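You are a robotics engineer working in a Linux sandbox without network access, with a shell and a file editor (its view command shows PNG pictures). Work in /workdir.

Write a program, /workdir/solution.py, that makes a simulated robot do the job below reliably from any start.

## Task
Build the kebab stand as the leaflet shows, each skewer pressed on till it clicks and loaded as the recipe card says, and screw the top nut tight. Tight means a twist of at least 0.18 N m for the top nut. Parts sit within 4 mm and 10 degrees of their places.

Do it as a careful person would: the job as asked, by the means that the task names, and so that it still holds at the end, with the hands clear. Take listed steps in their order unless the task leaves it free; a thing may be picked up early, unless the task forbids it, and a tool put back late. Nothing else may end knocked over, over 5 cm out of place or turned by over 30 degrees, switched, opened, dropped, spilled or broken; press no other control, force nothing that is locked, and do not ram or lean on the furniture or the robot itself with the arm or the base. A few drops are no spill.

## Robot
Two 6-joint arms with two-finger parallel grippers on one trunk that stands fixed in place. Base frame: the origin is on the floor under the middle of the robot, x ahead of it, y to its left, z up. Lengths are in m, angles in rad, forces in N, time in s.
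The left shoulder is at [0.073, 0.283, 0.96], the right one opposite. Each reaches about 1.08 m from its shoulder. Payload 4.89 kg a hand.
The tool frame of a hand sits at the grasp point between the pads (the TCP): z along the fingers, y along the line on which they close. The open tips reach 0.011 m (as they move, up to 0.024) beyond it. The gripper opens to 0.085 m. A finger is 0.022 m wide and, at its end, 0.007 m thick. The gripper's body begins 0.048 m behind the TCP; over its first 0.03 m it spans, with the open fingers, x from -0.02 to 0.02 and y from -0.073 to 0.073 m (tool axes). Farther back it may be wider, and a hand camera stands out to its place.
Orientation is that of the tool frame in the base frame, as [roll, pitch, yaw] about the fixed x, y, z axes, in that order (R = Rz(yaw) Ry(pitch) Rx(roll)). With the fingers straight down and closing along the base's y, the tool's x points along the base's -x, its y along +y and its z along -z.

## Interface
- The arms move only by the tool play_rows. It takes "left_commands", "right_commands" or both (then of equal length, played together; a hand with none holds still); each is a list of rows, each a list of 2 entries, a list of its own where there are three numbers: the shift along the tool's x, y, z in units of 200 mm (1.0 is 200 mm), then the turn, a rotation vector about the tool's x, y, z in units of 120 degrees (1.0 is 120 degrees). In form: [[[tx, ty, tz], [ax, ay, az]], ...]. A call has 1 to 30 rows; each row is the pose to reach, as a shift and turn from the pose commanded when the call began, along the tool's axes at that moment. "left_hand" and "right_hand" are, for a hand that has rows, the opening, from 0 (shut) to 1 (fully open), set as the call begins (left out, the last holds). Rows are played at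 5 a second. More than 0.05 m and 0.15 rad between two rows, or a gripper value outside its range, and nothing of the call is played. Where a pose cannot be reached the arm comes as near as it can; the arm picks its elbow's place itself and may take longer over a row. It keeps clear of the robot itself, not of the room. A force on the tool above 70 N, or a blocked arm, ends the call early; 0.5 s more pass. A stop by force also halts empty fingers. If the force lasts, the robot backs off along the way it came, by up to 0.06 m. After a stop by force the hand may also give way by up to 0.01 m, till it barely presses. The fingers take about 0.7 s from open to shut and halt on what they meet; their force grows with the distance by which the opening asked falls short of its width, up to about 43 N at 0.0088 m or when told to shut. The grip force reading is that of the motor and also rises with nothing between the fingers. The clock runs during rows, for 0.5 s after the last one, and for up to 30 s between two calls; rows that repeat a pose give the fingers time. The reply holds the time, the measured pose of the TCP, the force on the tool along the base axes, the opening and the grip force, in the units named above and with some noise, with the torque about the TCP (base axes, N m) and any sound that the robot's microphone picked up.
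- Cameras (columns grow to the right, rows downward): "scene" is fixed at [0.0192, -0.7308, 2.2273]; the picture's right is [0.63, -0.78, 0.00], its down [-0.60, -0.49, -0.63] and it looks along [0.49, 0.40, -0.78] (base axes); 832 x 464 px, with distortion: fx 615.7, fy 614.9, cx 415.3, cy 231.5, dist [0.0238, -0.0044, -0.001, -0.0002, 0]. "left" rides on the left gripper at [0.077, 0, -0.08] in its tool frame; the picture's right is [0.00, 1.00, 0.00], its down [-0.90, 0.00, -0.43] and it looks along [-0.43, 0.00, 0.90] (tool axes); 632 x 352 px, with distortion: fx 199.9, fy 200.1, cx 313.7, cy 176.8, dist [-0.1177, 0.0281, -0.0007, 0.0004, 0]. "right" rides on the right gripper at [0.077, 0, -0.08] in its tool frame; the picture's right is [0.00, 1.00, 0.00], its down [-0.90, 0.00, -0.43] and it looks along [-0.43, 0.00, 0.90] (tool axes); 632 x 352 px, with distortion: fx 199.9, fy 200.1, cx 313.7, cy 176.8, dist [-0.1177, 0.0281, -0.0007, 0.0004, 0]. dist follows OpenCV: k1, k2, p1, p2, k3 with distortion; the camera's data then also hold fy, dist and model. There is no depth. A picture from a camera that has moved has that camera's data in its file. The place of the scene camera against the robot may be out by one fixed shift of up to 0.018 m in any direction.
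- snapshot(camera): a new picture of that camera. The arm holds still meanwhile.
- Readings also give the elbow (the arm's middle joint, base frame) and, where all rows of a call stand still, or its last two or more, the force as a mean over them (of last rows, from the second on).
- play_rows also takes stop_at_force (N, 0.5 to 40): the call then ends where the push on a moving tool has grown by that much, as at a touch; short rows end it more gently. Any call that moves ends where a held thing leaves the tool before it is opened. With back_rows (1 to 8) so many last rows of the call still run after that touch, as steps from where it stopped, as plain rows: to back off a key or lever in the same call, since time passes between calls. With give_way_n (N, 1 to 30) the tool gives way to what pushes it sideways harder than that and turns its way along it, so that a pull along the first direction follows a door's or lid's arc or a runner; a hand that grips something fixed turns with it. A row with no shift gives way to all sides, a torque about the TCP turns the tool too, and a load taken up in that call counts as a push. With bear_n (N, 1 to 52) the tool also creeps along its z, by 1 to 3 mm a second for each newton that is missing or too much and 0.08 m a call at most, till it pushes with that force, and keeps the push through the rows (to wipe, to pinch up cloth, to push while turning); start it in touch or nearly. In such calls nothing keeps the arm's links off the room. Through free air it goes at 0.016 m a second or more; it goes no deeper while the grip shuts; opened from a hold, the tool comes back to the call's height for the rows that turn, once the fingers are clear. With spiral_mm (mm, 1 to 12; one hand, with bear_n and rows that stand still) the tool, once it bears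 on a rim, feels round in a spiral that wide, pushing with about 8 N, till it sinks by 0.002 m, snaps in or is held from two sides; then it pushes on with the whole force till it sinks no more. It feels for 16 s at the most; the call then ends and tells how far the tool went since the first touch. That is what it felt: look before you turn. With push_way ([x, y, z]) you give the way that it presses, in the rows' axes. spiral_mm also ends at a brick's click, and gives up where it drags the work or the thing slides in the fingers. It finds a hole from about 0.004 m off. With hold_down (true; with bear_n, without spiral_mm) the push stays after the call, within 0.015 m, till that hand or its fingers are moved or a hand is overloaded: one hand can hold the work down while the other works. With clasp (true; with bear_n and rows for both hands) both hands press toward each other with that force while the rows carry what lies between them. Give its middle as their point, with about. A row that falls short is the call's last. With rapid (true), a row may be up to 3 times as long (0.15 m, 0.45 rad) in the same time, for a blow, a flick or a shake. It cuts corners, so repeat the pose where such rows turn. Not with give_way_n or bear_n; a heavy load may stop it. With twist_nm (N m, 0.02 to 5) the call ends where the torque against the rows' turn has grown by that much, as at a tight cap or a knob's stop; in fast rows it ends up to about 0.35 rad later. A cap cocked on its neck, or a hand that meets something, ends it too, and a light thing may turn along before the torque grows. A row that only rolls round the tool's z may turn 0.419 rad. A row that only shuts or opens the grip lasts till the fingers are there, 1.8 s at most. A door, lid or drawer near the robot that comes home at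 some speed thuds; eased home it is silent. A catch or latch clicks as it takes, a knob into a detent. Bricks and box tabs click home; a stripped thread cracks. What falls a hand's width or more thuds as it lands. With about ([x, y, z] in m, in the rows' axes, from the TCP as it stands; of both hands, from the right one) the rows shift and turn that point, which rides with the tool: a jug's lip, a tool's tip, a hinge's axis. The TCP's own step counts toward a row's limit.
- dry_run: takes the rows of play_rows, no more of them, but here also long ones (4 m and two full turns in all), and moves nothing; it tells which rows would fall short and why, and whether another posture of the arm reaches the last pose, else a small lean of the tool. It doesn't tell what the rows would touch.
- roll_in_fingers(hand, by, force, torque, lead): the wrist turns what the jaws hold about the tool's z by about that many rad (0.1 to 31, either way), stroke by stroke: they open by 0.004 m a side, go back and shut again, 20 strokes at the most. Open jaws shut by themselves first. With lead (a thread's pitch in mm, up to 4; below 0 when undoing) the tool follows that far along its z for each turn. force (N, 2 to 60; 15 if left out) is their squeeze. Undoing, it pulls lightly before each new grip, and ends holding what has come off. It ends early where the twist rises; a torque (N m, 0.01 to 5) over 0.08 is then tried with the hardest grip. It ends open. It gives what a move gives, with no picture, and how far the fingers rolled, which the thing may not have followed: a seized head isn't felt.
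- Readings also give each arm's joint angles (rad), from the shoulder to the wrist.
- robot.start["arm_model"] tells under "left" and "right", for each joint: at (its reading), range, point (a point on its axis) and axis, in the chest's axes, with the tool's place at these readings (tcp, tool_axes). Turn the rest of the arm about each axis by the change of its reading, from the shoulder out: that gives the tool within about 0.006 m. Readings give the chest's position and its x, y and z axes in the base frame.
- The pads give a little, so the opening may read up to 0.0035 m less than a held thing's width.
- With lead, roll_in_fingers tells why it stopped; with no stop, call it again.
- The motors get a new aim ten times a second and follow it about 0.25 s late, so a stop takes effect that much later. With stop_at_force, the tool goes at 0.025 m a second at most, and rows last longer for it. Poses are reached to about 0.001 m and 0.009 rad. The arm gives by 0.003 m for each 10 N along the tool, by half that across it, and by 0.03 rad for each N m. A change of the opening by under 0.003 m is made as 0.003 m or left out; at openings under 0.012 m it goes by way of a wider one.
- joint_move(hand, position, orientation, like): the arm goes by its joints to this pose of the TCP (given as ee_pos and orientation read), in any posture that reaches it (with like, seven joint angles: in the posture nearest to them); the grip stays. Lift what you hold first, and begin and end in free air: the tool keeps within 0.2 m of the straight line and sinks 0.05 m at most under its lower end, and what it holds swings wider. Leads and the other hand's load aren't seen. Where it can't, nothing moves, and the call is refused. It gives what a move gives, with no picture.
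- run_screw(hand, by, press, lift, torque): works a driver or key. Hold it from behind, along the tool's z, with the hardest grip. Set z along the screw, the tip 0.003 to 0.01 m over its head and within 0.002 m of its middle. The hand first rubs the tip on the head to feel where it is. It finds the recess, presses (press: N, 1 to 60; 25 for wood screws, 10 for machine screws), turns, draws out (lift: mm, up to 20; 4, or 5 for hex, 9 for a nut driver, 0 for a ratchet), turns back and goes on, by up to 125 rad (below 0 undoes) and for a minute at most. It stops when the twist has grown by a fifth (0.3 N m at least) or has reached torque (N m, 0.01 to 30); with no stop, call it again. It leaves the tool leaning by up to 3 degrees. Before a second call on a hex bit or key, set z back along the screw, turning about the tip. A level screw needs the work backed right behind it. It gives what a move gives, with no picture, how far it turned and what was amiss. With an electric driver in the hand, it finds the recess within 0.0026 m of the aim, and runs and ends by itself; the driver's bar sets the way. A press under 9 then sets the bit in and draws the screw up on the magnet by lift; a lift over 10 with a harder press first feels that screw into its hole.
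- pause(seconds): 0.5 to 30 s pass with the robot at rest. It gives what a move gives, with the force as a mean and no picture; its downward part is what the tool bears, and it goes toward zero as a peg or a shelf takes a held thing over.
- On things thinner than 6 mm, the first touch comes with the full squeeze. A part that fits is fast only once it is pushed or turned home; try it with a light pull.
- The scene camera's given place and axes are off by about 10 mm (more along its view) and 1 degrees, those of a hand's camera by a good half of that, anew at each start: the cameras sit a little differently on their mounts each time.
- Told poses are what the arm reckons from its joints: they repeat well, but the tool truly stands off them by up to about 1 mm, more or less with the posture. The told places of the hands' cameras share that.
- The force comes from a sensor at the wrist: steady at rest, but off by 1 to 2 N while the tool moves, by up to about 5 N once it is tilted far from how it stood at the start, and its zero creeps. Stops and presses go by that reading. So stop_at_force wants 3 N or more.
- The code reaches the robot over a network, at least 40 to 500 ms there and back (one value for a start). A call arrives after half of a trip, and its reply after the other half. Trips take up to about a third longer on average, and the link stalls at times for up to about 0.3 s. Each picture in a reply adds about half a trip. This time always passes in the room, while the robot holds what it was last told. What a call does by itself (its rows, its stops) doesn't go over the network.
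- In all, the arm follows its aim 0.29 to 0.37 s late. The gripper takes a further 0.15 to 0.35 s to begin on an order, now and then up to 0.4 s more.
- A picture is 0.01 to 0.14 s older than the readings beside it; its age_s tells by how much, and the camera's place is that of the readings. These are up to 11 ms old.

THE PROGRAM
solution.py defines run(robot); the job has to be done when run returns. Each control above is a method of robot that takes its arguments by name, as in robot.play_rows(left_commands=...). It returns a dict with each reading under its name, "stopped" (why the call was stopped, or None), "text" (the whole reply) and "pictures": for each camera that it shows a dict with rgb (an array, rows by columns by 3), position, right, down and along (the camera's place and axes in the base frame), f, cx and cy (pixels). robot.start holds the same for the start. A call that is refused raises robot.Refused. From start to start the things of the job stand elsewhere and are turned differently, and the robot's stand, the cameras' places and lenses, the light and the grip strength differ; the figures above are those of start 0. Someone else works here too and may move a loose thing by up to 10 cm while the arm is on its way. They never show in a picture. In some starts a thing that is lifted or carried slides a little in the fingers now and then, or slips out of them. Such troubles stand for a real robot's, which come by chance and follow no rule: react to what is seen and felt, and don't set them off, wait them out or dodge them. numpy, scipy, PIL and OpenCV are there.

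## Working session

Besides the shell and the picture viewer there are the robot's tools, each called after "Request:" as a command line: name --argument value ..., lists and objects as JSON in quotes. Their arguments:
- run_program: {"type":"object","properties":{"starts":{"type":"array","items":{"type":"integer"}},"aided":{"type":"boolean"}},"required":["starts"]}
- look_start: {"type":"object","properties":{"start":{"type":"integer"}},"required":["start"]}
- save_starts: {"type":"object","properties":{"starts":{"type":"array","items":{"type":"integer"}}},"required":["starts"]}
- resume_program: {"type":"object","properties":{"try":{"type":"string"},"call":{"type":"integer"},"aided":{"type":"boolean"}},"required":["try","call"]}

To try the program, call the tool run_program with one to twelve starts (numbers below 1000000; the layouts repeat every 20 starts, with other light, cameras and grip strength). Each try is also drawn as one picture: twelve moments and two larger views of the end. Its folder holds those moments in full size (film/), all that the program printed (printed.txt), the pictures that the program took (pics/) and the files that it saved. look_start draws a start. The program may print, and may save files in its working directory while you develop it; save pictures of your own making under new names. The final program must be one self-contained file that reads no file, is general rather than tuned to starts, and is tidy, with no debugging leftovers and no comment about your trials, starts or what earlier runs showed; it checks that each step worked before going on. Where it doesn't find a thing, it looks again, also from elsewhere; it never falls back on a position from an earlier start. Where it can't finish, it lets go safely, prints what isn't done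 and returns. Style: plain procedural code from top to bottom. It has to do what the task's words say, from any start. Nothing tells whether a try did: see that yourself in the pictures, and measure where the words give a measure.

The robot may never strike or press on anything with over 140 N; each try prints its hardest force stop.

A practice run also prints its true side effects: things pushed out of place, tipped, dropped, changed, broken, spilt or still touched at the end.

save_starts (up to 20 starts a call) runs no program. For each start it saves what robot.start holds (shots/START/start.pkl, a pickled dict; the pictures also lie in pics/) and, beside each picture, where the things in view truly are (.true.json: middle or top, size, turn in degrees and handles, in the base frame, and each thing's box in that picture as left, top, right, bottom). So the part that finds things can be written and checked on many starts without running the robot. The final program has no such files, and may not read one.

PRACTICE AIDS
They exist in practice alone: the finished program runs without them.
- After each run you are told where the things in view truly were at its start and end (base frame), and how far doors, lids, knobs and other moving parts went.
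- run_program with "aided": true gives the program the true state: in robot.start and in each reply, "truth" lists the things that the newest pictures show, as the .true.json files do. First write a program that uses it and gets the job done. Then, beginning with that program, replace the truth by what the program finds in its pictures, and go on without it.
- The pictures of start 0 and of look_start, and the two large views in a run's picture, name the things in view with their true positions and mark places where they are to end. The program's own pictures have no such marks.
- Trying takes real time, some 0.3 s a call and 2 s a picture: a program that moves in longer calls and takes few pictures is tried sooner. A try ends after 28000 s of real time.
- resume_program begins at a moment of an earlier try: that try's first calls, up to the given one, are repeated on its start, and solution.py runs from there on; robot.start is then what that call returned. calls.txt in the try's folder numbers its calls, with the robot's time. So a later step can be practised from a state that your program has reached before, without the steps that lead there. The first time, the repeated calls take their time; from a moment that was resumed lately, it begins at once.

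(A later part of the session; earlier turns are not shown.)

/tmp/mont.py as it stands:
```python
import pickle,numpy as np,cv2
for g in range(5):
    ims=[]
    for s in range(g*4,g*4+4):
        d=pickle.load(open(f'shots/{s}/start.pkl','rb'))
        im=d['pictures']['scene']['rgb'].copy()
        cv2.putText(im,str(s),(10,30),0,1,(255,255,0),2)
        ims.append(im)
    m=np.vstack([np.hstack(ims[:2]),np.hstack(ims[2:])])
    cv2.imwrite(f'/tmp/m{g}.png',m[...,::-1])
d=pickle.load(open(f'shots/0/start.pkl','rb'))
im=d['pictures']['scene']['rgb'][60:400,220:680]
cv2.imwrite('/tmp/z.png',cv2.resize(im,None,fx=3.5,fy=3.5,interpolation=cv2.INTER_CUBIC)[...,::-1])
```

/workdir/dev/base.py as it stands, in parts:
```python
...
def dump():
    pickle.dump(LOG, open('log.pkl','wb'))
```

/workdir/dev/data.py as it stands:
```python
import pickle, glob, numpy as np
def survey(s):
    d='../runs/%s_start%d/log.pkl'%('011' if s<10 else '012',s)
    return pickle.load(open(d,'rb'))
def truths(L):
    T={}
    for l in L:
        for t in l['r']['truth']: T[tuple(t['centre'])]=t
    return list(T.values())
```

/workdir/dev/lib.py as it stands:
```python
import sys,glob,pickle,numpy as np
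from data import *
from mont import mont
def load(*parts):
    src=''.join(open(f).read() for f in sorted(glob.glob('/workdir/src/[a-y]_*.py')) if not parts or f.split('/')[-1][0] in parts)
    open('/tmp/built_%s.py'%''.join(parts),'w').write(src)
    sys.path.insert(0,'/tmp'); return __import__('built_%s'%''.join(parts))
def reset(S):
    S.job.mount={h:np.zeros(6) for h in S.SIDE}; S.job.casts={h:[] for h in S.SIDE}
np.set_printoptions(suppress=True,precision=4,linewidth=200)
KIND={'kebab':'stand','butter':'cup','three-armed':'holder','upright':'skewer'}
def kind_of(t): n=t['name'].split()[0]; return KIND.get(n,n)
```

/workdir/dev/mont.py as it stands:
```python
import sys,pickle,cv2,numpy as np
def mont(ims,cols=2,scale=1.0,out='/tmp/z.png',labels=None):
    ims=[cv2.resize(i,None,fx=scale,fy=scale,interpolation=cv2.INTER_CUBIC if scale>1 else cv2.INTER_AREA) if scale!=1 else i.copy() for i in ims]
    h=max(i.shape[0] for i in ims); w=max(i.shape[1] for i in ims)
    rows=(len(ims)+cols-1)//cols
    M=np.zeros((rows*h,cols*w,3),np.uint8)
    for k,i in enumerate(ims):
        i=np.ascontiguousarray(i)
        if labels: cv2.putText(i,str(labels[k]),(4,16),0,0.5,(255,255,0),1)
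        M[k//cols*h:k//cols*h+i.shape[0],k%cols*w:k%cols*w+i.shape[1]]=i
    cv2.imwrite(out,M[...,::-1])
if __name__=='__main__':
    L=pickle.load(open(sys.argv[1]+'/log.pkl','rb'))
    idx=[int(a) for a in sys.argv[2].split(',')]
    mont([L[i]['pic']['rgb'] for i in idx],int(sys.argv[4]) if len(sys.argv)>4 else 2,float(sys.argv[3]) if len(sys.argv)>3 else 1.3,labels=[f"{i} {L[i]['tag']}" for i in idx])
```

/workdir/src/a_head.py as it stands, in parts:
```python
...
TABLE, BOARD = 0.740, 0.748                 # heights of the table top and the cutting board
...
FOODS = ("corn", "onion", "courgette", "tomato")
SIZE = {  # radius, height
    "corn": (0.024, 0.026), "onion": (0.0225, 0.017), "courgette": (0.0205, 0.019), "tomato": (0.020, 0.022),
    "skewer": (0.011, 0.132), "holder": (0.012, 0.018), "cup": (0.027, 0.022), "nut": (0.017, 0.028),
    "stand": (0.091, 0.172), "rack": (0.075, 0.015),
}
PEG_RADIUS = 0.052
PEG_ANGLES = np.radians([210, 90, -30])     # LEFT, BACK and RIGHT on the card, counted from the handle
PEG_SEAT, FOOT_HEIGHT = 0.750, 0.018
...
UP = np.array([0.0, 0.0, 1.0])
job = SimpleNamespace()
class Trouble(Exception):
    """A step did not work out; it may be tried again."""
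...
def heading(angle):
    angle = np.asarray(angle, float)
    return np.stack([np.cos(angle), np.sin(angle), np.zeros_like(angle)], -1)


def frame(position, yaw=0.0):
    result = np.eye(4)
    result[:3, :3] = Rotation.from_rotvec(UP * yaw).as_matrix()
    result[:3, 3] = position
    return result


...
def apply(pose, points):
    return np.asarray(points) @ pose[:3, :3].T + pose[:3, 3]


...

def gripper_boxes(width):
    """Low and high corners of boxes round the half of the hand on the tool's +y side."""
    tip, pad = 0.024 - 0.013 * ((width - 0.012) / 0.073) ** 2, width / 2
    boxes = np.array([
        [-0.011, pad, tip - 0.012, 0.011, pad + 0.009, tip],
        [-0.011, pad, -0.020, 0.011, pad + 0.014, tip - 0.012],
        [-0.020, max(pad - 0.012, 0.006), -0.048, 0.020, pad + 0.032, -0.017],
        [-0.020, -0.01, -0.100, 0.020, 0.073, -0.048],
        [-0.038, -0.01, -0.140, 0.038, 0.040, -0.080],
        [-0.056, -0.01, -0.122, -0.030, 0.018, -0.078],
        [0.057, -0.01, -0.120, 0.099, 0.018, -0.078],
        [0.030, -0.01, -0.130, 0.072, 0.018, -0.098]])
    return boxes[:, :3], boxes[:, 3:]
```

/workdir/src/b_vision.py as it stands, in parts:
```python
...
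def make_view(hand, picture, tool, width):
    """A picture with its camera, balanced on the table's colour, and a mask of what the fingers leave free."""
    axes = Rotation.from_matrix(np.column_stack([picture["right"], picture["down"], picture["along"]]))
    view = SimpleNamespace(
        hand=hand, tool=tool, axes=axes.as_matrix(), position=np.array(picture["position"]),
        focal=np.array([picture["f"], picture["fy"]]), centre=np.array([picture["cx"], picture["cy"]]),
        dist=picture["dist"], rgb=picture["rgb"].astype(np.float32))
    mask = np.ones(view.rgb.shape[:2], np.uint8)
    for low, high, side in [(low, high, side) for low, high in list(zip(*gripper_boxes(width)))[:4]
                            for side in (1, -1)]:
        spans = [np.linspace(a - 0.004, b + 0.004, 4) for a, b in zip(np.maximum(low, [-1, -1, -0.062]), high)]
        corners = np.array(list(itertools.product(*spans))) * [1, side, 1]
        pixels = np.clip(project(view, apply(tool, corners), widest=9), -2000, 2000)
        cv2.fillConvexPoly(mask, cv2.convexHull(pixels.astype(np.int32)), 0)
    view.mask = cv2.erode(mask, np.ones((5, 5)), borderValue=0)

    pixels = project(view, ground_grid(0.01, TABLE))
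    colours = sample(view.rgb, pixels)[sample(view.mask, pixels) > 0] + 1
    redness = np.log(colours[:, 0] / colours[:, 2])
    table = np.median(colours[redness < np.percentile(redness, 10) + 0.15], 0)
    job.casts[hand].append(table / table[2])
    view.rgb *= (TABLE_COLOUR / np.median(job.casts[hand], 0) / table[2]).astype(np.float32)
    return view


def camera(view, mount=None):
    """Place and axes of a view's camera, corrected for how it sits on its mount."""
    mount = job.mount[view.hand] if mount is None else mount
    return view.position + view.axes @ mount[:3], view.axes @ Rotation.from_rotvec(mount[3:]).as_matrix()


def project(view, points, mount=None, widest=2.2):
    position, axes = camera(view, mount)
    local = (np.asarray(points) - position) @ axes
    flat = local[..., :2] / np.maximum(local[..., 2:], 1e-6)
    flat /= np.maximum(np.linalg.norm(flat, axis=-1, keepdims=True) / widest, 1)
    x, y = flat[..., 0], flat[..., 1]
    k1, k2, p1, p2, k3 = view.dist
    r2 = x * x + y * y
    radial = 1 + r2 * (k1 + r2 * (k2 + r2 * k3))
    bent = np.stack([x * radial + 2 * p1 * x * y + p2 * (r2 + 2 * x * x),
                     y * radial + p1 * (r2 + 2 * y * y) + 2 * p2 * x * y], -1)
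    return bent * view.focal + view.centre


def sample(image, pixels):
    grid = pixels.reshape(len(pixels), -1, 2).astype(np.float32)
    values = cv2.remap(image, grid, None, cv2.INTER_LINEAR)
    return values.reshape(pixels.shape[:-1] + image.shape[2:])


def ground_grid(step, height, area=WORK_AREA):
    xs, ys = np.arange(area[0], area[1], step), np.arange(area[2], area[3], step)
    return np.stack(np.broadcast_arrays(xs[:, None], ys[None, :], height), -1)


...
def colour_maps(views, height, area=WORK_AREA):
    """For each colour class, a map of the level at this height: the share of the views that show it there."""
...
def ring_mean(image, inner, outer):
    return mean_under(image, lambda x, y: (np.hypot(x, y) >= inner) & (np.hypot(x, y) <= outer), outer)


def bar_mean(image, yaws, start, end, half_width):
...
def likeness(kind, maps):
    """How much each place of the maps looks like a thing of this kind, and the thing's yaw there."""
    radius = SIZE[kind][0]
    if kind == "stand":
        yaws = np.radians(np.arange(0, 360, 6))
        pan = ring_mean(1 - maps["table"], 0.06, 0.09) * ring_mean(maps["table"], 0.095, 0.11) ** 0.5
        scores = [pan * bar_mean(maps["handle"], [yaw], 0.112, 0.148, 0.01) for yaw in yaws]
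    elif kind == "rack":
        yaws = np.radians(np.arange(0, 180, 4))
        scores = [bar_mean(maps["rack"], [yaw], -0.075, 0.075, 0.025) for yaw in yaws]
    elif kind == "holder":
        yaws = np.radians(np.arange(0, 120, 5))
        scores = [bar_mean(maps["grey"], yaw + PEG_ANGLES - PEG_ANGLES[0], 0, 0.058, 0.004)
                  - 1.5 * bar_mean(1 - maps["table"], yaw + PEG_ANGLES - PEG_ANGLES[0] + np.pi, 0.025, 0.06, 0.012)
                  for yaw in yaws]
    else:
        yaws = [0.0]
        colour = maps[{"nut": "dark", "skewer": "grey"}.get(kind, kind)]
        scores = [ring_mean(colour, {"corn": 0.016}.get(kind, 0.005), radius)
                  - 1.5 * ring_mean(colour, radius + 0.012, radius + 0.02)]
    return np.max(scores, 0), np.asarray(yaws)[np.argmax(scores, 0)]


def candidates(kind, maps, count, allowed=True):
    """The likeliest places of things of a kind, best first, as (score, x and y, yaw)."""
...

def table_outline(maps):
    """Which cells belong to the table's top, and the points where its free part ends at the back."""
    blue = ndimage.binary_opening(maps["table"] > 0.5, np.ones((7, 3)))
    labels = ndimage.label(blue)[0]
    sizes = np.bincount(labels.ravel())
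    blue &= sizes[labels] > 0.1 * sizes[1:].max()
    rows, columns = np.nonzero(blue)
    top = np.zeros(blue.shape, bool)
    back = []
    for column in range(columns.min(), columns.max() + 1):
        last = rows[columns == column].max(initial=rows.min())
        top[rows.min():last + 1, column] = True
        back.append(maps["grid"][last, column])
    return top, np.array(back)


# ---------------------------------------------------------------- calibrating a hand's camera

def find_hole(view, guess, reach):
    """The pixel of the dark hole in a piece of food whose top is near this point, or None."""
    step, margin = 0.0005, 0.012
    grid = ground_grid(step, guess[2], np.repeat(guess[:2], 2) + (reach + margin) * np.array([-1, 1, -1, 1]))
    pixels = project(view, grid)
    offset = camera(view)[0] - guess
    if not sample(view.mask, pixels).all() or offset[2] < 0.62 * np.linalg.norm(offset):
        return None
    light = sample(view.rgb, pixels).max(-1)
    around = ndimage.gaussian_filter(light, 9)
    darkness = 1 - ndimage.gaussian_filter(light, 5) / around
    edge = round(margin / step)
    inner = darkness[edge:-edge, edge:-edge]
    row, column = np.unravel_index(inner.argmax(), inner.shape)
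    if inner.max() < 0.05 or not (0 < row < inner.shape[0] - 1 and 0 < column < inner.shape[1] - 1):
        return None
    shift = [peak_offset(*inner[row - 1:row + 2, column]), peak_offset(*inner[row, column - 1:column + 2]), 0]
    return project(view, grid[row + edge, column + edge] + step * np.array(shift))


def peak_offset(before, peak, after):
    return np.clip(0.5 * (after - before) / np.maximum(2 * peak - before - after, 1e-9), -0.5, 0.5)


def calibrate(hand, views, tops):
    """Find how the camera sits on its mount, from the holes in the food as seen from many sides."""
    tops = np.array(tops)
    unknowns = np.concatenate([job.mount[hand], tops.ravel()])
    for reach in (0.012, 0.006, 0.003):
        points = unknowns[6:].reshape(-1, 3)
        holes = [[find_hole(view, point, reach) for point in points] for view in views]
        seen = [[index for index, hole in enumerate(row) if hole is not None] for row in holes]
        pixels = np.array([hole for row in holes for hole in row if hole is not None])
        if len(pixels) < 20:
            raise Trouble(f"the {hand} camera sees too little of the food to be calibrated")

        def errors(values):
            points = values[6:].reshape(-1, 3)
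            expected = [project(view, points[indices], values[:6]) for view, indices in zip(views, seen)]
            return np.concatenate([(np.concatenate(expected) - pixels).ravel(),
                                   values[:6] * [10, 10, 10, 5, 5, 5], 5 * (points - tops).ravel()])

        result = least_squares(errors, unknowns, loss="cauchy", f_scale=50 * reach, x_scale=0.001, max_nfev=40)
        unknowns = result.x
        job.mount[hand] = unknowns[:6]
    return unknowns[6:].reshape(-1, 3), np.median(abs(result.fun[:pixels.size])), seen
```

```bash
cd /workdir/src; python - <<'EOF'
s=open('b_vision.py').read()
a=s.index('def find_hole'); b=s.index('def peak_offset')
s=s[:a]+'''def find_hole(view, guess, reach):
    """The pixel of the dark hole in a piece of food whose top is near this point, or None."""
    step, edge = 0.0005, 24
    grid = ground_grid(step, guess[2], np.repeat(guess[:2], 2) + (reach + edge * step) * np.array([-1, 1, -1, 1]))
    pixels = project(view, grid)
    offset = camera(view)[0] - guess
    if offset[2] < 0.62 * np.linalg.norm(offset):
        return None
    light = sample(view.rgb, pixels).max(-1) + 0.01
    middle = ndimage.gaussian_filter(light, 5)
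    darkness = 1 - middle / ndimage.gaussian_filter(light, 9)
    around = np.min([np.roll(middle, shift, (0, 1)) for shift in np.round(18 * heading(np.arange(8) * np.pi / 4))
                     [:, :2].astype(int)], 0)
    likely = (darkness == ndimage.maximum_filter(darkness, 5)) * (around - middle)
    likely *= ndimage.minimum_filter(sample(view.mask, pixels), 2 * edge - 8)
    likely = np.pad(likely[edge:-edge, edge:-edge], edge)
    row, column = np.unravel_index(likely.argmax(), likely.shape)
    if likely.max() < 0.04:
        return None
    shift = [peak_offset(*darkness[row - 1:row + 2, column]), peak_offset(*darkness[row, column - 1:column + 2]), 0]
    return project(view, grid[row, column] + step * np.array(shift))


'''+s[b:]
s=s.replace('for reach in (0.012, 0.006, 0.003):','for reach in (0.022, 0.01, 0.004):')
s=s.replace('ring_mean(maps["table"], 0.095, 0.11) ** 0.5','(0.5 + ring_mean(maps["table"], 0.095, 0.11)) / 1.5')
open('b_vision.py','w').write(s)
EOF
cd ../dev; python v1.py 2>&1 | tail -70
```

```text
0 cor 0.81/0.10 oni 0.91/0.08 cou 0.89/0.01 tom 0.81/0.04 stand 0.91/0.43 rack 0.72/0.58 holder 0.76/0.40 cup 0.63/0.15 nut 0.89/0.46 t 3.4
     r [-0.0006 -0.0022  0.006   0.0041 -0.0002  0.0087] med px 0.049 n 35 mean [ 1.03  0.07 -0.34] sd [0.19 0.37 0.41] t 4.4
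     l [ 0.0013  0.0025 -0.0027  0.0025  0.0042  0.0083] med px 0.083 n 62 mean [ 1.   -0.42  0.89] sd [0.25 0.27 0.42] t 5.6
1 cor 0.74/0.10 oni 0.84/0.17 cou 0.86/0.06 tom 0.81/0.04 stand 0.90/0.43 rack 0.70/0.56 holder 0.74/0.39 cup 0.74/0.10 nut 0.91/0.26 t 3.4
     r [-0.0019 -0.0035  0.0031 -0.0046 -0.0049 -0.0067] med px 0.054 n 50 mean [-0.87  0.   -2.07] sd [0.35 0.26 0.42] t 4.7
     l [-0.0085 -0.      0.0033  0.0022  0.0094  0.0066] med px 0.070 n 66 mean [-1.08 -0.24 -1.36] sd [0.16 0.35 0.36] t 5.8
2 cor 0.36/0.17 oni 0.64/0.09 cou 0.56/0.01 tom 0.48/0.01 stand 0.59/0.36 rack 0.66/0.53 holder 0.54/0.49 cup 0.67/0.14 nut 0.77/0.24 t 3.3
     r [-0.0032  0.0056  0.0067 -0.0028 -0.     -0.0077] med px 0.054 n 53 mean [ 0.19 -0.18 -0.82] sd [0.64 0.45 0.56] t 4.3
     l [ 0.0007 -0.0058 -0.0122  0.0078  0.0072  0.0134] med px 0.063 n 54 mean [ 1.04  0.28 -1.07] sd [0.26 0.43 0.5 ] t 5.3
3 cor 0.69/0.41 oni 0.89/0.13 cou 0.87/0.09 tom 0.81/0.05 stand 0.91/0.41 rack 0.71/0.59 holder 0.69/0.37 cup 0.76/0.17 nut 0.91/0.26 t 3.3
     r [ 0.002  -0.0038  0.0008 -0.0078  0.003   0.0004] med px 0.055 n 57 mean [-0.43  0.16 -0.62] sd [0.17 0.42 0.38] t 4.3
     l [ 0.0044  0.0038  0.0114  0.0088 -0.0083 -0.0053] med px 0.052 n 55 mean [-0.18  0.13 -0.38] sd [0.21 0.27 0.32] t 5.3
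4 cor 0.43/0.07 oni 0.64/0.06 cou 0.59/0.12 tom 0.61/0.09 stand 0.61/0.34 rack 0.56/0.47 holder 0.35/0.34 cup 0.59/0.15 nut 0.76/0.36 t 3.3
     r [ 0.0017  0.0042 -0.001  -0.0198 -0.0001 -0.0051] med px 0.036 n 28 mean [-0.04  0.17 -0.73] sd [0.4  0.31 0.54] t 4.2
     l [ 0.0062 -0.0002 -0.004  -0.0059  0.0052 -0.0047] med px 0.054 n 58 mean [-0.69  0.43 -0.63] sd [0.18 0.35 0.34] t 5.1
5 cor 0.50/0.13 oni 0.50/0.07 cou 0.82/0.26 tom 0.67/0.02 stand 0.83/0.40 rack 0.65/0.57 holder 0.41/0.38 cup 0.67/0.12 nut 0.44/0.43 t 3.3
     r [ 0.0029  0.0027 -0.0055  0.0115  0.0022 -0.009 ] med px 0.048 n 45 mean [ 0.42 -0.61 -1.2 ] sd [0.18 0.23 0.31] t 4.3
     l [-0.0003  0.0012 -0.0006 -0.0011 -0.0027 -0.0012] med px 0.065 n 70 mean [0.99 1.13 0.1 ] sd [0.18 0.3  0.45] t 5.2
6 cor 0.62/0.10 oni 0.85/0.08 cou 0.78/0.12 tom 0.75/0.14 stand 0.81/0.38 rack 0.70/0.56 holder 0.70/0.35 cup 0.66/0.10 nut 0.87/0.19 t 3.5
     r [-0.0042  0.0028  0.0056  0.0047 -0.003  -0.0073] med px 0.044 n 51 mean [ 0.15  0.46 -0.97] sd [0.31 0.26 0.22] t 4.5
     l [-0.0027  0.0009  0.0026 -0.006   0.0005 -0.0016] med px 0.061 n 59 mean [ 0.11 -0.47 -0.26] sd [0.28 0.26 0.42] t 5.5
7 cor 0.46/0.07 oni 0.75/0.07 cou 0.78/0.13 tom 0.68/0.03 stand 0.73/0.41 rack 0.72/0.58 holder 0.84/0.39 cup 0.69/0.15 nut 0.91/0.22 t 3.4
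     r [-0.0027 -0.0083  0.0096  0.0028 -0.0016  0.0008] med px 0.048 n 51 mean [ 0.7  -0.07 -0.72] sd [0.33 0.34 0.33] t 4.4
     l [-0.0002  0.0009 -0.0089 -0.007   0.0062 -0.0012] med px 0.062 n 58 mean [ 0.07 -0.66 -0.66] sd [0.18 0.2  0.21] t 5.4
   MISS tomato [ 0.912 -0.164]
8 cor 0.70/0.15 oni 0.81/0.09 cou 0.52/0.09 tom 0.45/0.12 stand 0.85/0.46 rack 0.70/0.56 holder 0.61/0.38 cup 0.53/0.13 nut 0.65/0.37 t 3.4
     r [ 0.0021 -0.0009  0.0081  0.001  -0.0062  0.0012] med px 0.051 n 61 mean [ 0.25  0.06 -0.91] sd [0.13 0.12 0.17] t 4.4
     l [ 0.0056  0.0026 -0.0076 -0.0052 -0.0042  0.0051] med px 0.052 n 51 mean [-0.03 -0.18 -0.22] sd [0.2  0.22 0.45] t 5.3
9 cor 0.68/0.11 oni 0.78/0.08 cou 0.75/0.04 tom 0.73/0.11 stand 0.84/0.38 rack 0.68/0.57 holder 0.58/0.40 cup 0.72/0.09 nut 0.84/0.28 t 3.3
     r [ 0.0017 -0.0044  0.0056  0.002   0.001  -0.0022] med px 0.051 n 49 mean [-0.19  0.25 -1.01] sd [0.17 0.39 0.18] t 4.3
     l [-0.     -0.0025 -0.0106 -0.0009 -0.0058 -0.0021] med px 0.053 n 57 mean [-0.61 -0.44 -0.3 ] sd [0.36 0.24 0.27] t 5.5
10 cor 0.76/0.06 oni 0.82/0.08 cou 0.87/0.06 tom 0.78/0.07 stand 0.87/0.40 rack 0.65/0.54 holder 0.66/0.37 cup 0.73/0.13 nut 0.89/0.36 t 3.3
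     r [-0.0054 -0.0018  0.0006 -0.0097  0.0049 -0.0021] med px 0.044 n 43 mean [-0.22 -0.23 -0.92] sd [0.4  0.39 0.3 ] t 4.1
     l [-0.0012  0.0005 -0.0077  0.0052 -0.0018  0.0097] med px 0.069 n 70 mean [-0.03 -0.2  -0.66] sd [0.36 0.25 0.39] t 5.1
   MISS courgette [1.02 0.14]
11 cor 0.68/0.07 oni 0.85/0.06 cou 0.26/0.17 tom 0.85/0.01 stand 0.84/0.41 rack 0.70/0.57 holder 0.75/0.39 cup 0.79/0.18 nut 0.80/0.30 t 3.3
     r [-0.0024  0.0011  0.0068  0.006  -0.0076 -0.0003] med px 0.043 n 50 mean [-0.08 -0.58 -0.21] sd [0.26 0.42 0.35] t 4.7
     l [ 0.0037 -0.      0.0001 -0.0027 -0.0018  0.0017] med px 0.057 n 63 mean [ 0.07 -0.3  -0.53] sd [0.22 0.19 0.22] t 5.9
12 cor 0.61/0.10 oni 0.75/0.08 cou 0.64/0.09 tom 0.80/0.02 stand 0.81/0.38 rack 0.58/0.52 holder 0.59/0.40 cup 0.63/0.18 nut 0.69/0.37 t 3.4
     r [ 0.0024  0.0035 -0.006   0.0004  0.0013 -0.0005] med px 0.050 n 46 mean [ 1.    0.14 -0.78] sd [0.5  0.3  0.11] t 4.7
     l [ 0.0072 -0.0011 -0.0086 -0.0052 -0.0085  0.0085] med px 0.060 n 61 mean [-0.23  0.13 -0.78] sd [0.37 0.3  0.27] t 5.8
13 cor 0.61/0.14 oni 0.81/0.10 cou 0.89/0.05 tom 0.78/0.04 stand 0.76/0.43 rack 0.71/0.60 holder 0.71/0.41 cup 0.65/0.19 nut 0.84/0.29 t 3.4
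     r [-0.0072  0.0035  0.0046  0.0132 -0.0012  0.0001] med px 0.057 n 53 mean [-0.13  0.92  0.25] sd [0.46 0.29 0.39] t 4.4
     l [-0.0021 -0.0017 -0.0036 -0.0089  0.0045  0.0041] med px 0.056 n 59 mean [0.09 0.81 0.35] sd [0.31 0.23 0.22] t 5.4
14 cor 0.57/0.13 oni 0.73/0.07 cou 0.81/0.08 tom 0.61/0.03 stand 0.85/0.39 rack 0.70/0.56 holder 0.77/0.38 cup 0.53/0.11 nut 0.93/0.36 t 3.3
     r [-0.0028 -0.0022  0.006   0.0051 -0.006   0.0042] med px 0.036 n 28 mean [ 0.46  0.17 -0.49] sd [0.4  0.35 0.31] t 4.2
     l [-0.0021  0.0022 -0.0117 -0.0126  0.0113 -0.0005] med px 0.051 n 55 mean [ 0.88  0.69 -0.8 ] sd [0.23 0.15 0.18] t 5.2
15 cor 0.81/0.11 oni 0.83/0.08 cou 0.80/0.08 tom 0.83/0.04 stand 0.84/0.45 rack 0.68/0.56 holder 0.63/0.37 cup 0.70/0.27 nut 0.78/0.31 t 3.3
     r [-0.0008  0.0031  0.0015 -0.0024 -0.0046 -0.006 ] med px 0.050 n 50 mean [-0.35 -0.52  0.32] sd [0.23 0.4  0.13] t 4.2
     l [-0.0001  0.0006 -0.0002 -0.0045  0.0031  0.0003] med px 0.062 n 57 mean [-0.62 -1.63 -0.03] sd [0.38 0.43 0.38] t 5.2
   MISS onion [1.028 0.47 ]
16 cor 0.69/0.08 oni 0.82/0.08 cou 0.65/0.01 tom 0.77/0.16 stand 0.86/0.40 rack 0.59/0.48 holder 0.71/0.36 cup 0.67/0.12 nut 0.70/0.39 t 3.5
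     r [-0.0016 -0.0023  0.0042  0.0081 -0.0016  0.0014] med px 0.033 n 29 mean [ 0.08  0.02 -0.9 ] sd [0.31 0.38 0.19] t 4.2
     l [ 0.0046  0.0019 -0.0109  0.0022 -0.0012  0.0017] med px 0.054 n 57 mean [ 0.11 -0.17 -0.48] sd [0.26 0.35 0.32] t 5.2
17 cor 0.72/0.07 oni 0.84/0.07 cou 0.81/0.09 tom 0.78/0.05 stand 0.82/0.44 rack 0.68/0.57 holder 0.64/0.34 cup 0.50/0.16 nut 0.84/0.47 t 3.3
     r [-0.0035 -0.0024  0.0003 -0.0058 -0.0034  0.0004] med px 0.055 n 37 mean [ 1.3   0.08 -1.21] sd [0.66 0.38 0.58] t 4.2
     l [ 0.0038 -0.0001 -0.0115 -0.0006  0.0048 -0.0071] med px 0.064 n 63 mean [ 0.79  0.25 -1.06] sd [0.5  0.31 0.4 ] t 5.3
   MISS corn [ 0.96 -0.02]
   MISS corn [ 1.188 -0.068]
   MISS tomato [1.016 0.028]
   MISS tomato [ 0.84  -0.446]
   MISS tomato [ 0.822 -0.694]
18 cor 0.11/0.03 oni 0.75/0.19 cou 0.70/0.06 tom 0.02/0.02 stand 0.78/0.38 rack 0.67/0.57 holder 0.57/0.38 cup 0.63/0.06 nut 0.94/0.30 t 3.3
     r [-0.0004  0.0009  0.0015 -0.0028 -0.0009  0.0092] med px 0.023 n 28 mean [ 0.17  1.22 -1.27] sd [0.56 0.52 0.29] t 4.4
     l [ 0.0059 -0.0019 -0.0145 -0.0019 -0.0066  0.0061] med px 0.071 n 40 mean [ 0.38  0.13 -0.33] sd [0.5  0.26 0.36] t 5.4
19 cor 0.62/0.08 oni 0.82/0.13 cou 0.81/0.06 tom 0.79/0.08 stand 0.87/0.41 rack 0.63/0.53 holder 0.51/0.38 cup 0.75/0.12 nut 0.90/0.33 t 3.3
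     r [-0.0016  0.0007 -0.0017  0.0041  0.0021  0.0006] med px 0.053 n 32 mean [-0.33 -0.18 -1.11] sd [0.19 0.17 0.51] t 4.3
     l [ 0.0051 -0.0007 -0.0094  0.0062 -0.0033  0.0039] med px 0.054 n 61 mean [-0.11 -0.03 -0.89] sd [0.13 0.13 0.39] t 5.2
```

View /tmp/z.png

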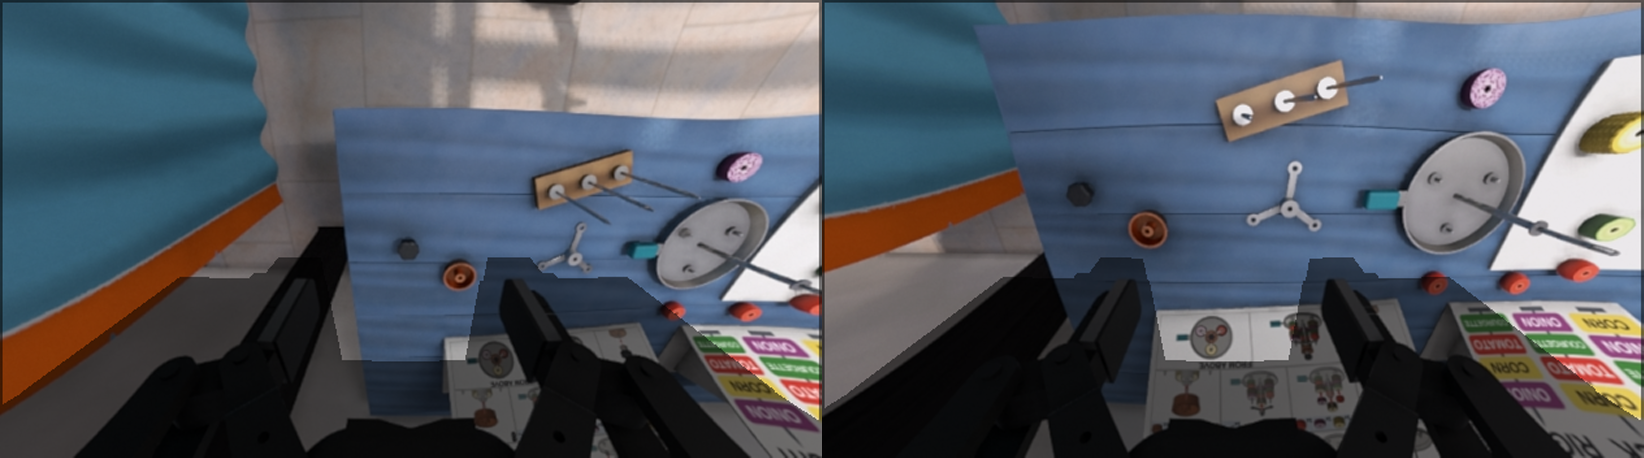

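```bash
cd /workdir/src; python - <<'EOF'
s=open('b_vision.py').read()
a=s.index('    mask = np.ones(view.rgb'); b=s.index('    pixels = project(view, ground_grid(0.01')
s=s[:a]+'''    mask = np.ones(view.rgb.shape[:2], np.uint8)
    mask[-40:] = 0
    pad = width / 2
    sections = [(0.013, pad - 0.001, pad + 0.010, finger_reach(width) + 0.002),     # half width, y from, y to, z
                (0.014, pad - 0.001, pad + 0.018, -0.015), (0.021, 0.0, pad + 0.036, -0.05)]
    for side, pair in itertools.product((1, -1), zip(sections, sections[1:])):
        corners = [(x, side * y, z) for half, inner, outer, z in pair for x in (-half, half) for y in (inner, outer)]
        pixels = project(view, apply(tool, corners))
        cv2.fillConvexPoly(mask, cv2.convexHull(pixels.astype(np.int32)), 0)
    view.mask = cv2.erode(mask, np.ones((7, 7)), borderValue=0)

'''+s[b:]
s=s.replace('def project(view, points, mount=None, widest=2.2):','def project(view, points, mount=None):').replace('keepdims=True) / widest, 1)','keepdims=True) / 2.4, 1)')
s=s.replace('''    elif kind == "rack":''','''    elif kind == "board":
        yaws = np.radians(np.arange(0, 180, 3))
        covered = sum(maps[name] for name in FOODS + ("grey",)).clip(0, 1) * maps["seen"]
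        scores = [2.3 * bar_mean(covered, [yaw], -0.15, 0.15, 0.125)
                  - 1.3 * bar_mean(1 - maps["table"], [yaw], -0.175, 0.175, 0.15) for yaw in yaws]
    elif kind == "rack":''')
a=s.index('def table_outline'); b=s.index('# ---------------------------------------------------------------- calibrating')
s=s[:a]+'''def board_distance(points):
    """How far points lie outside the cutting board; below zero on it."""
    local = (points[..., :2] - job.board[:2, 3]) @ job.board[:2, :2]
    return (abs(local) - [0.15, 0.125]).max(-1)


def table_outline(maps, things=()):
    """Which cells belong to the table's top, and the points where its free part ends at the back."""
    free = ndimage.binary_opening(maps["table"] > 0.5, np.ones((5, 3))) | (board_distance(maps["grid"]) < 0.004)
    for thing in things:
        free |= np.linalg.norm(maps["grid"][..., :2] - thing.pose[:2, 3], axis=-1) < SIZE[thing.kind][0] + 0.004
    labels = ndimage.label(free)[0]
    sizes = np.bincount(labels.ravel())
    rows, columns = np.nonzero(free & (sizes[labels] > 0.1 * sizes[1:].max()))
    top = np.zeros(free.shape, bool)
    back = []
    for column in range(columns.min(), columns.max() + 1):
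        last = rows[columns == column].max(initial=rows.min())
        top[rows.min():last + 1, column] = True
        back.append(maps["grid"][last, column])
    return top, np.array(back)


'''+s[b:]
a=s.index('def calibrate')
s=s[:a]+'''def calibrate(hand, views, foods):
    """Find how the camera sits on its mount, from the holes in the food as seen from many sides."""
    heights = np.array([SIZE[food.kind][1] for food in foods]) - HOLE_SHADE
    tops = np.array([food.pose[:3, 3] for food in foods]) + heights[:, None] * UP
    unknowns = np.concatenate([job.mount[hand], tops.ravel()])
    for reach, level_weight in ((0.022, 0), (0.01, 0), (0.004, 600)):
        holes = [[find_hole(view, point, reach) for point in unknowns[6:].reshape(-1, 3)] for view in views]
        seen = [[index for index, hole in enumerate(row) if hole is not None] for row in holes]
        pixels = np.array([hole for row in holes for hole in row if hole is not None])
        if len(pixels) < 20:
            raise Trouble(f"the {hand} camera sees too little of the food to be calibrated")

        def errors(values):
            points = values[6:].reshape(-1, 3)
            expected = [project(view, points[indices], values[:6]) for view, indices in zip(views, seen)]
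            bases = points[:, 2] - heights
            return np.concatenate([(np.concatenate(expected) - pixels).ravel(), 5 * values[:6],
                                   5 * (points - tops).ravel(), level_weight * (bases - nearest_level(bases))])

        result = least_squares(errors, unknowns, loss="cauchy", f_scale=60 * reach, x_scale=0.001, max_nfev=40)
        unknowns = result.x
        job.mount[hand] = unknowns[:6]
    if np.median(abs(result.fun[:pixels.size])) > 0.3:
        raise Trouble(f"the pictures of the {hand} camera do not agree with each other")


def nearest_level(height):
    return np.where(height > (TABLE + BOARD) / 2, BOARD, TABLE)


# ---------------------------------------------------------------- measuring things by their edges

DARKER = (-0.4, -0.4, -0.2)
GREY_ON_BLUE = (1.4, 0.0, -0.83)
INSIDE = {  # weights of red, green and blue that make a thing stand out from what lies round it
    "corn": (0.5, 0.5, -1.0), "onion": (1.2, -1.4, 0.2), "courgette": (-0.2, 1.3, -1.1),
    "tomato": (1.0, -0.5, -0.5), "cup": (1.0, -0.3, -0.7), "handle": (-1.3, 1.0, 0.0),
    "nut": (0.2, -0.2, -0.8), "foot": (-0.62, 0.0, 1.0),
}


def circle(radius, height, weights, count, depth=0.0, centre=(0, 0, 0)):
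    """Edge points: place, outward normal, depth of the wall below, and two sets of colour weights."""
    normals = heading(np.arange(count) * 2 * np.pi / count)
    return edge_rows(np.add(centre, radius * normals + height * UP), normals, depth, weights)


def straight(start, end, weights, count):
    """Edge points along a line that has the thing on its left."""
    normal = np.cross(np.subtract(end, start), UP)
    return edge_rows(np.linspace(start, end, count), normal / np.linalg.norm(normal), 0.0, weights)


def edge_rows(points, normals, depth, weights):
    rows = np.zeros((len(points), 13))
    rows[:, :3], rows[:, 3:6], rows[:, 6], rows[:, 7:] = points, normals, depth, np.resize(weights, 6)
    return rows


def turned_copies(rows, count):
    copies = []
    for step in range(count):
        turn = frame(0, step * 2 * np.pi / count)
        copies.append(np.column_stack([apply(turn, rows[:, :3]), apply(turn, rows[:, 3:6]), rows[:, 6:]]))
    return np.concatenate(copies)


def outline(kind):
    """The edges by which a thing of this kind is measured."""
    radius, height = SIZE[kind]
    if kind in FOODS:
        parts = [circle(radius, height, INSIDE[kind], 48, depth=height), circle(0.0045, height, DARKER, 20)]
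    elif kind == "skewer":
        parts = [circle(radius, FOOT_HEIGHT, (GREY_ON_BLUE, INSIDE["foot"]), 40)]
    elif kind == "cup":
        parts = [circle(radius, height, INSIDE["cup"], 48, depth=height), circle(0.0033, height, DARKER, 16)]
    elif kind == "nut":
        parts = [turned_copies(straight((0.016, -0.006, height), (0.016, 0.006, height), INSIDE["nut"], 7), 6)]
    elif kind == "holder":
        arm = [circle(0.0085, 0.003, GREY_ON_BLUE, 16, centre=(PEG_RADIUS, 0, 0))[np.r_[0:6, 11:16]],
               straight((0.018, -0.004, 0.003), (0.041, -0.004, 0.003), GREY_ON_BLUE, 8),
               straight((0.041, 0.004, 0.003), (0.018, 0.004, 0.003), GREY_ON_BLUE, 8)]
        parts = [turned_copies(np.concatenate(arm), 3), circle(radius, height, GREY_ON_BLUE, 24),
                 circle(0.0033, height, DARKER, 16)]
    else:
        near, far, half, top = 0.114, 0.150, 0.015, 0.022
        parts = [circle(radius, 0.02, GREY_ON_BLUE, 120)[5:-4],
                 straight((near, -half, top), (far - 0.005, -half, top), INSIDE["handle"], 14),
                 straight((far - 0.005, half, top), (near, half, top), INSIDE["handle"], 14)]
    return np.concatenate(parts)


def visible_edges(rows, pose, view, blockers):
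    """Those edge points that the view shows: their rows, places, and normals in the picture."""
    points, normals = apply(pose, rows[:, :3]), rows[:, 3:6] @ pose[:3, :3].T
    eye = camera(view)[0]
    facing = np.sum((eye - points) * normals, 1) > 0
    points -= (facing * rows[:, 6])[:, None] * pose[:3, 2]
    pixels = project(view, points)
    tangents = project(view, points + 1e-4 * np.cross(pose[:3, 2], normals)) - pixels
    across = tangents[:, ::-1] * [1, -1] / np.maximum(np.linalg.norm(tangents, axis=1, keepdims=True), 1e-12)
    across *= np.sign(np.sum((project(view, points + 1e-4 * normals) - pixels) * across, 1))[:, None]
    distance = np.linalg.norm(points - eye, axis=1)
    along = (points - eye) / distance[:, None] @ (blockers[:, :3] - eye).T
    miss = np.sum((blockers[:, :3] - eye) ** 2, 1) - along ** 2
    hidden = ((miss < (blockers[:, 3] + 0.002) ** 2) & (along > 0) & (along < distance[:, None] - 0.01)).any(1)
    shown = (sample(view.mask, pixels) > 0) & ~hidden
    return rows[shown], points[shown], across[shown]


def edge_strength(rows, view, pixels, across):
    """How sharply the colour turns into the thing's at these pixels, given as [edge point, trial, 2]."""
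    step = 0.75 * across[:, None]
    change = sample(view.rgb, pixels - step) - sample(view.rgb, pixels + step)
    return np.einsum("ntc,nkc->ntk", change, rows[:, 7:].reshape(-1, 2, 3)).max(-1)


def search_pose(rows, pose, views, blockers, reach, yaws=(0.0,)):
    """The best of the poses that lie within this reach of the given one and are turned by one of the yaws."""
    shifts = ground_grid(max(reach / 12, 0.0007), 0.0, reach * np.array([-1, 1.01, -1, 1.01])).reshape(-1, 3)
    best = (-np.inf, pose)
    for yaw in yaws:
        trial, score = pose @ frame(0, yaw), np.zeros(len(shifts))
        for view in views:
            shown, points, across = visible_edges(rows, trial, view, blockers)
            if len(shown):
                strength = edge_strength(shown, view, project(view, points[:, None] + shifts), across)
                score += np.tanh(strength / 0.06).sum(0)
        if score.max() > best[0]:
            best = (score.max(), frame(shifts[score.argmax()]) @ trial)
    return best[1]


def fit_pose(rows, pose, views, blockers, freedoms):
    """Slide and turn a thing till its edges lie on those in the views.

    Each freedom is a shift and a turn about the thing's origin, in the base's axes. Returns the pose, the
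    share of the visible edge that was found, and how many edge points that is.
    """
    freedoms, offsets, pose = np.array(freedoms, float), np.linspace(-3, 3, 13), pose.copy()
    for tolerance in (2.0, 1.5, 1.0, 0.7, 0.6, 0.6):
        misses, slopes, weights = [np.zeros(0)], [np.zeros((0, len(freedoms)))], [np.zeros(0)]
        for view in views:
            shown, points, across = visible_edges(rows, pose, view, blockers)
            if not len(shown):
                continue
            pixels = project(view, points)
            strength = edge_strength(shown, view, pixels[:, None] + offsets[:, None] * across[:, None], across)
            peak = 1 + (strength * np.exp(-(offsets / (2.5 * tolerance)) ** 2 / 2))[:, 1:-1].argmax(1)
            around = [strength[np.arange(len(peak)), peak + step] for step in (-1, 0, 1)]
            misses.append(offsets[peak] + 0.5 * peak_offset(*around))
            weights.append(np.clip(around[1] / 0.03 - 0.3, 0, 1))
            motion = freedoms[:, :3] + np.cross(freedoms[:, 3:], (points - pose[:3, 3])[:, None])
            moved = project(view, points[:, None] + 1e-5 * motion) - pixels[:, None]
            slopes.append(np.einsum("nfc,nc->nf", moved, across) / 1e-5)
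        misses, slopes, weights = map(np.concatenate, (misses, slopes, weights))
        robust = weights / (1 + (misses / tolerance) ** 2) ** 2
        damping = np.diag(np.where(freedoms[:, :3].any(1), 1e5, 10))
        step = np.linalg.solve(slopes.T * robust @ slopes + damping, slopes.T @ (robust * misses)) @ freedoms
        pose[:3, :3] = Rotation.from_rotvec(step[3:]).as_matrix() @ pose[:3, :3]
        pose[:3, 3] += step[:3]
    found = np.sum(weights * (abs(misses) < 1.2))
    return pose, found / max(len(misses), 1), found

'''
open('b_vision.py','w').write(s)
s=open('a_head.py').read()
s=s.replace('''def gripper_boxes(width):''','''def finger_reach(width):
    return 0.024 - 0.013 * ((width - 0.012) / 0.073) ** 2


def gripper_boxes(width):''').replace("tip, pad = 0.024 - 0.013 * ((width - 0.012) / 0.073) ** 2, width / 2","tip, pad = finger_reach(width), width / 2")
s=s.replace('PEG_RADIUS = 0.052','HOLE_SHADE = 0.0006                         # how far under a piece\'s top its hole looks darkest\nPEG_RADIUS = 0.052')
open('a_head.py','w').write(s)
EOF
cd ../dev; cat > v1.py <<'EOF'
from lib import *
import time,cv2
from types import SimpleNamespace as NS
S=load('a','b')
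ims=[]
for s in [int(a) for a in sys.argv[1:]] or range(20):
    reset(S); L=survey(s); T=truths(L); t0=time.time()
    for rnd in range(2):
        V=[S.make_view(l['cam'],l['pic'],l['T'],0.085) for l in L]
        maps=S.colour_maps(V,0.758)
        c=S.candidates('board',maps,1)[0]; S.job.board=S.frame([*c[1],0.74],c[2]); out=['board %.2f'%c[0]]
        top,back=S.table_outline(maps)
        top=S.ndimage.binary_dilation(top,iterations=15)
        things=[]
        for k in S.FOODS+('stand','rack','holder','cup','nut'):
            n=3 if k in S.FOODS else 1
            c=S.candidates(k,maps,n+1,top)
            tr=[t for t in T if kind_of(t)==k]
            for sc,p,y in c[:n]:
                things.append(NS(kind=k,pose=S.frame([*p,0.744 if k in S.FOODS else 0.74],y)))
                if tr and rnd and min(np.hypot(*(t['centre'][:2]-p)) for t in tr)>{'stand':0.04,'holder':0.02}.get(k,0.015): print('   MISS',k,p)
            out.append('%s %.2f/%.2f'%(k[:3],c[n-1][0],c[n][0]))
        if rnd: print(s,' '.join(out),'t %.1f'%(time.time()-t0))
        else:
            for h in S.SIDE: S.calibrate(h,[v for v in V if v.hand==h],things[:12])
    top,back=S.table_outline(maps,things)
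    pickle.dump((S.job.mount,things,back,S.job.board),open('/tmp/mount%d.pkl'%s,'wb'))
    im=np.stack([maps['grey']+maps['tomato']+maps['corn']+maps['onion'],maps['grey']+maps['corn']+maps['courgette']+maps['handle'],maps['table']*0.7+maps['grey']+maps['onion']],-1).clip(0,1)*(120+135*top[...,None])
    im[abs(S.board_distance(maps['grid']))<0.001]=(255,0,0)
    ims.append(im[::-1,::-1].astype(np.uint8))
mont(ims,4,0.62,labels=list(range(20)))
EOF
python v1.py 2>&1 | tail -70
```

```text
Traceback (most recent call last):
  File "/workdir/dev/v1.py", line 11, in <module>
    c=S.candidates('board',maps,1)[0]; S.job.board=S.frame([*c[1],0.74],c[2]); out=['board %.2f'%c[0]]
      ~~~~~~~~~~~~^^^^^^^^^^^^^^^^
  File "/tmp/built_ab.py", line 260, in candidates
    score, yaw = likeness(kind, maps)
                 ~~~~~~~~^^^^^^^^^^^^
  File "/tmp/built_ab.py", line 232, in likeness
    radius = SIZE[kind][0]
             ~~~~^^^^^^
KeyError: 'board'
```

View /tmp/z.png

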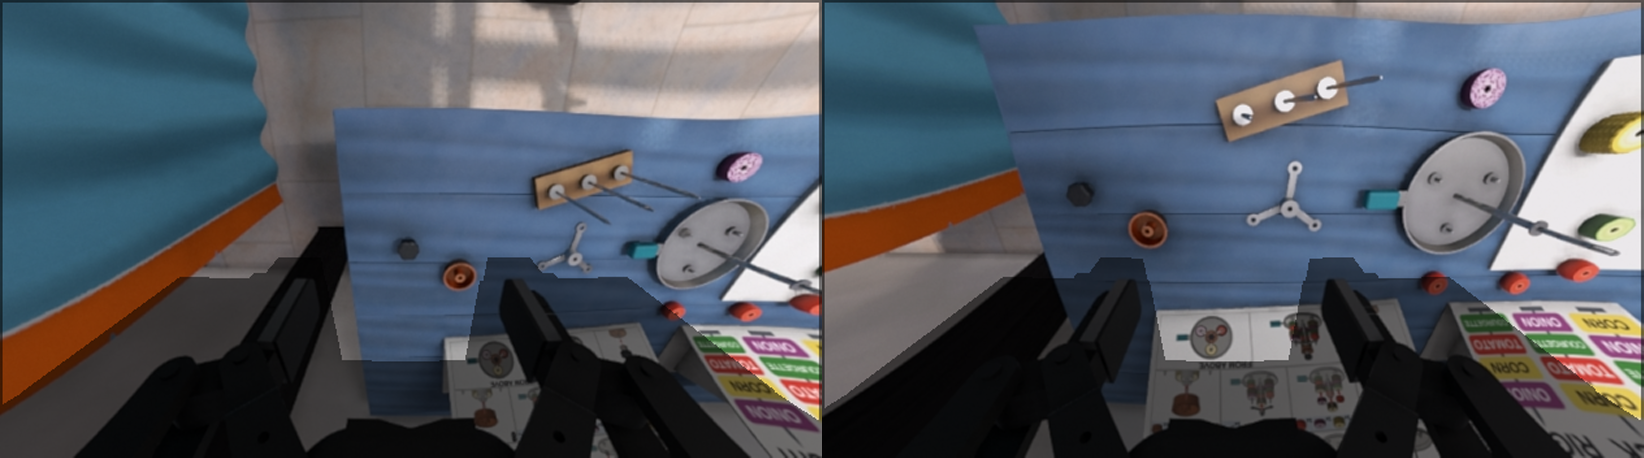

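```bash
cd /workdir/src; python - <<'EOF'
s=open('b_vision.py').read()
s=s.replace('''the thing's yaw there."""
    radius = SIZE[kind][0]
''','''the thing's yaw there."""
''').replace('''        yaws = [0.0]
        colour =''','''        yaws, radius = [0.0], SIZE[kind][0]
        colour =''')
open('b_vision.py','w').write(s)
EOF
cd ../dev; python v1.py 2>&1 | tail -70
```

```text
0 board 1.25 cor 0.86/0.34 oni 0.93/0.18 cou 0.96/0.33 tom 0.92/0.11 sta 0.92/0.43 rac 0.70/0.58 hol 0.73/0.49 cup 0.65/0.23 nut 0.94/0.44 t 11.9
1 board 1.26 cor 0.88/0.36 oni 0.91/0.19 cou 0.93/0.43 tom 0.93/0.06 sta 0.94/0.44 rac 0.70/0.58 hol 0.65/0.42 cup 0.75/0.11 nut 0.93/0.29 t 11.5
2 board 1.23 cor 0.88/0.38 oni 0.99/0.19 cou 0.96/0.43 tom 0.92/0.07 sta 0.91/0.40 rac 0.70/0.58 hol 0.61/0.54 cup 0.68/0.43 nut 0.95/0.38 t 11.7
3 board 1.26 cor 0.78/0.47 oni 0.94/0.14 cou 0.97/0.41 tom 0.89/0.06 sta 0.94/0.42 rac 0.71/0.60 hol 0.73/0.37 cup 0.78/0.41 nut 0.90/0.42 t 11.8
4 board 1.22 cor 0.60/0.30 oni 0.88/0.17 cou 0.80/0.49 tom 0.90/0.22 sta 0.94/0.45 rac 0.66/0.53 hol 0.43/0.39 cup 0.73/0.19 nut 0.80/0.41 t 11.6
5 board 1.24 cor 0.60/0.28 oni 0.57/0.16 cou 0.87/0.39 tom 0.75/0.15 sta 0.91/0.42 rac 0.69/0.57 hol 0.59/0.42 cup 0.72/0.11 nut 0.68/0.44 t 12.0
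6 board 1.28 cor 0.73/0.39 oni 0.94/0.21 cou 0.89/0.47 tom 0.84/0.14 sta 0.89/0.39 rac 0.69/0.57 hol 0.70/0.36 cup 0.71/0.19 nut 0.90/0.36 t 11.7
7 board 1.25 cor 0.84/0.49 oni 0.93/0.17 cou 0.97/0.43 tom 0.90/0.11 sta 0.89/0.43 rac 0.70/0.59 hol 0.73/0.39 cup 0.70/0.26 nut 0.96/0.41 t 11.9
8 board 1.28 cor 0.78/0.19 oni 0.86/0.19 cou 0.67/0.45 tom 0.82/0.11 sta 0.91/0.46 rac 0.68/0.55 hol 0.52/0.48 cup 0.49/0.20 nut 0.70/0.42 t 11.5
9 board 1.26 cor 0.86/0.38 oni 0.90/0.22 cou 0.86/0.44 tom 0.88/0.08 sta 0.91/0.38 rac 0.69/0.59 hol 0.56/0.43 cup 0.76/0.14 nut 0.90/0.41 t 11.8
10 board 1.26 cor 0.85/0.28 oni 0.94/0.09 cou 0.96/0.39 tom 0.90/0.07 sta 0.94/0.41 rac 0.69/0.57 hol 0.73/0.41 cup 0.74/0.24 nut 0.93/0.38 t 11.4
11 board 1.25 cor 0.82/0.41 oni 0.91/0.10 cou 0.93/0.43 tom 0.95/0.03 sta 0.93/0.43 rac 0.68/0.56 hol 0.66/0.41 cup 0.79/0.21 nut 0.80/0.40 t 11.9
12 board 1.23 cor 0.69/0.25 oni 0.92/0.20 cou 0.71/0.49 tom 0.93/0.13 sta 0.94/0.42 rac 0.65/0.56 hol 0.72/0.43 cup 0.70/0.22 nut 0.92/0.44 t 11.6
13 board 1.27 cor 0.79/0.38 oni 0.92/0.10 cou 0.92/0.33 tom 0.86/0.16 sta 0.92/0.47 rac 0.69/0.60 hol 0.58/0.56 cup 0.67/0.22 nut 0.84/0.38 t 12.1
   MISS holder [ 0.754 -0.182]
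14 board 1.24 cor 0.86/0.24 oni 0.93/0.25 cou 0.95/0.53 tom 0.92/0.17 sta 0.96/0.41 rac 0.69/0.57 hol 0.71/0.41 cup 0.65/0.18 nut 0.94/0.30 t 11.3
15 board 1.26 cor 0.84/0.47 oni 0.91/0.16 cou 0.89/0.40 tom 0.91/0.09 sta 0.93/0.46 rac 0.70/0.57 hol 0.68/0.41 cup 0.73/0.39 nut 0.80/0.33 t 11.6
16 board 1.24 cor 0.83/0.38 oni 0.95/0.15 cou 0.85/0.34 tom 0.95/0.17 sta 0.95/0.42 rac 0.69/0.56 hol 0.69/0.48 cup 0.73/0.17 nut 0.79/0.40 t 11.4
   MISS holder [ 0.886 -0.266]
17 board 1.25 cor 0.90/0.40 oni 0.98/0.20 cou 0.97/0.47 tom 0.94/0.11 sta 0.90/0.46 rac 0.69/0.57 hol 0.71/0.42 cup 0.54/0.25 nut 0.90/0.44 t 11.2
   MISS holder [ 0.93 -0.37]
18 board 1.26 cor 0.86/0.38 oni 0.92/0.14 cou 0.93/0.46 tom 0.94/0.15 sta 0.91/0.41 rac 0.70/0.59 hol 0.62/0.53 cup 0.65/0.11 nut 0.95/0.39 t 11.5
19 board 1.26 cor 0.79/0.34 oni 0.91/0.24 cou 0.93/0.51 tom 0.94/0.21 sta 0.94/0.42 rac 0.68/0.56 hol 0.60/0.41 cup 0.77/0.18 nut 0.92/0.36 t 11.3
```

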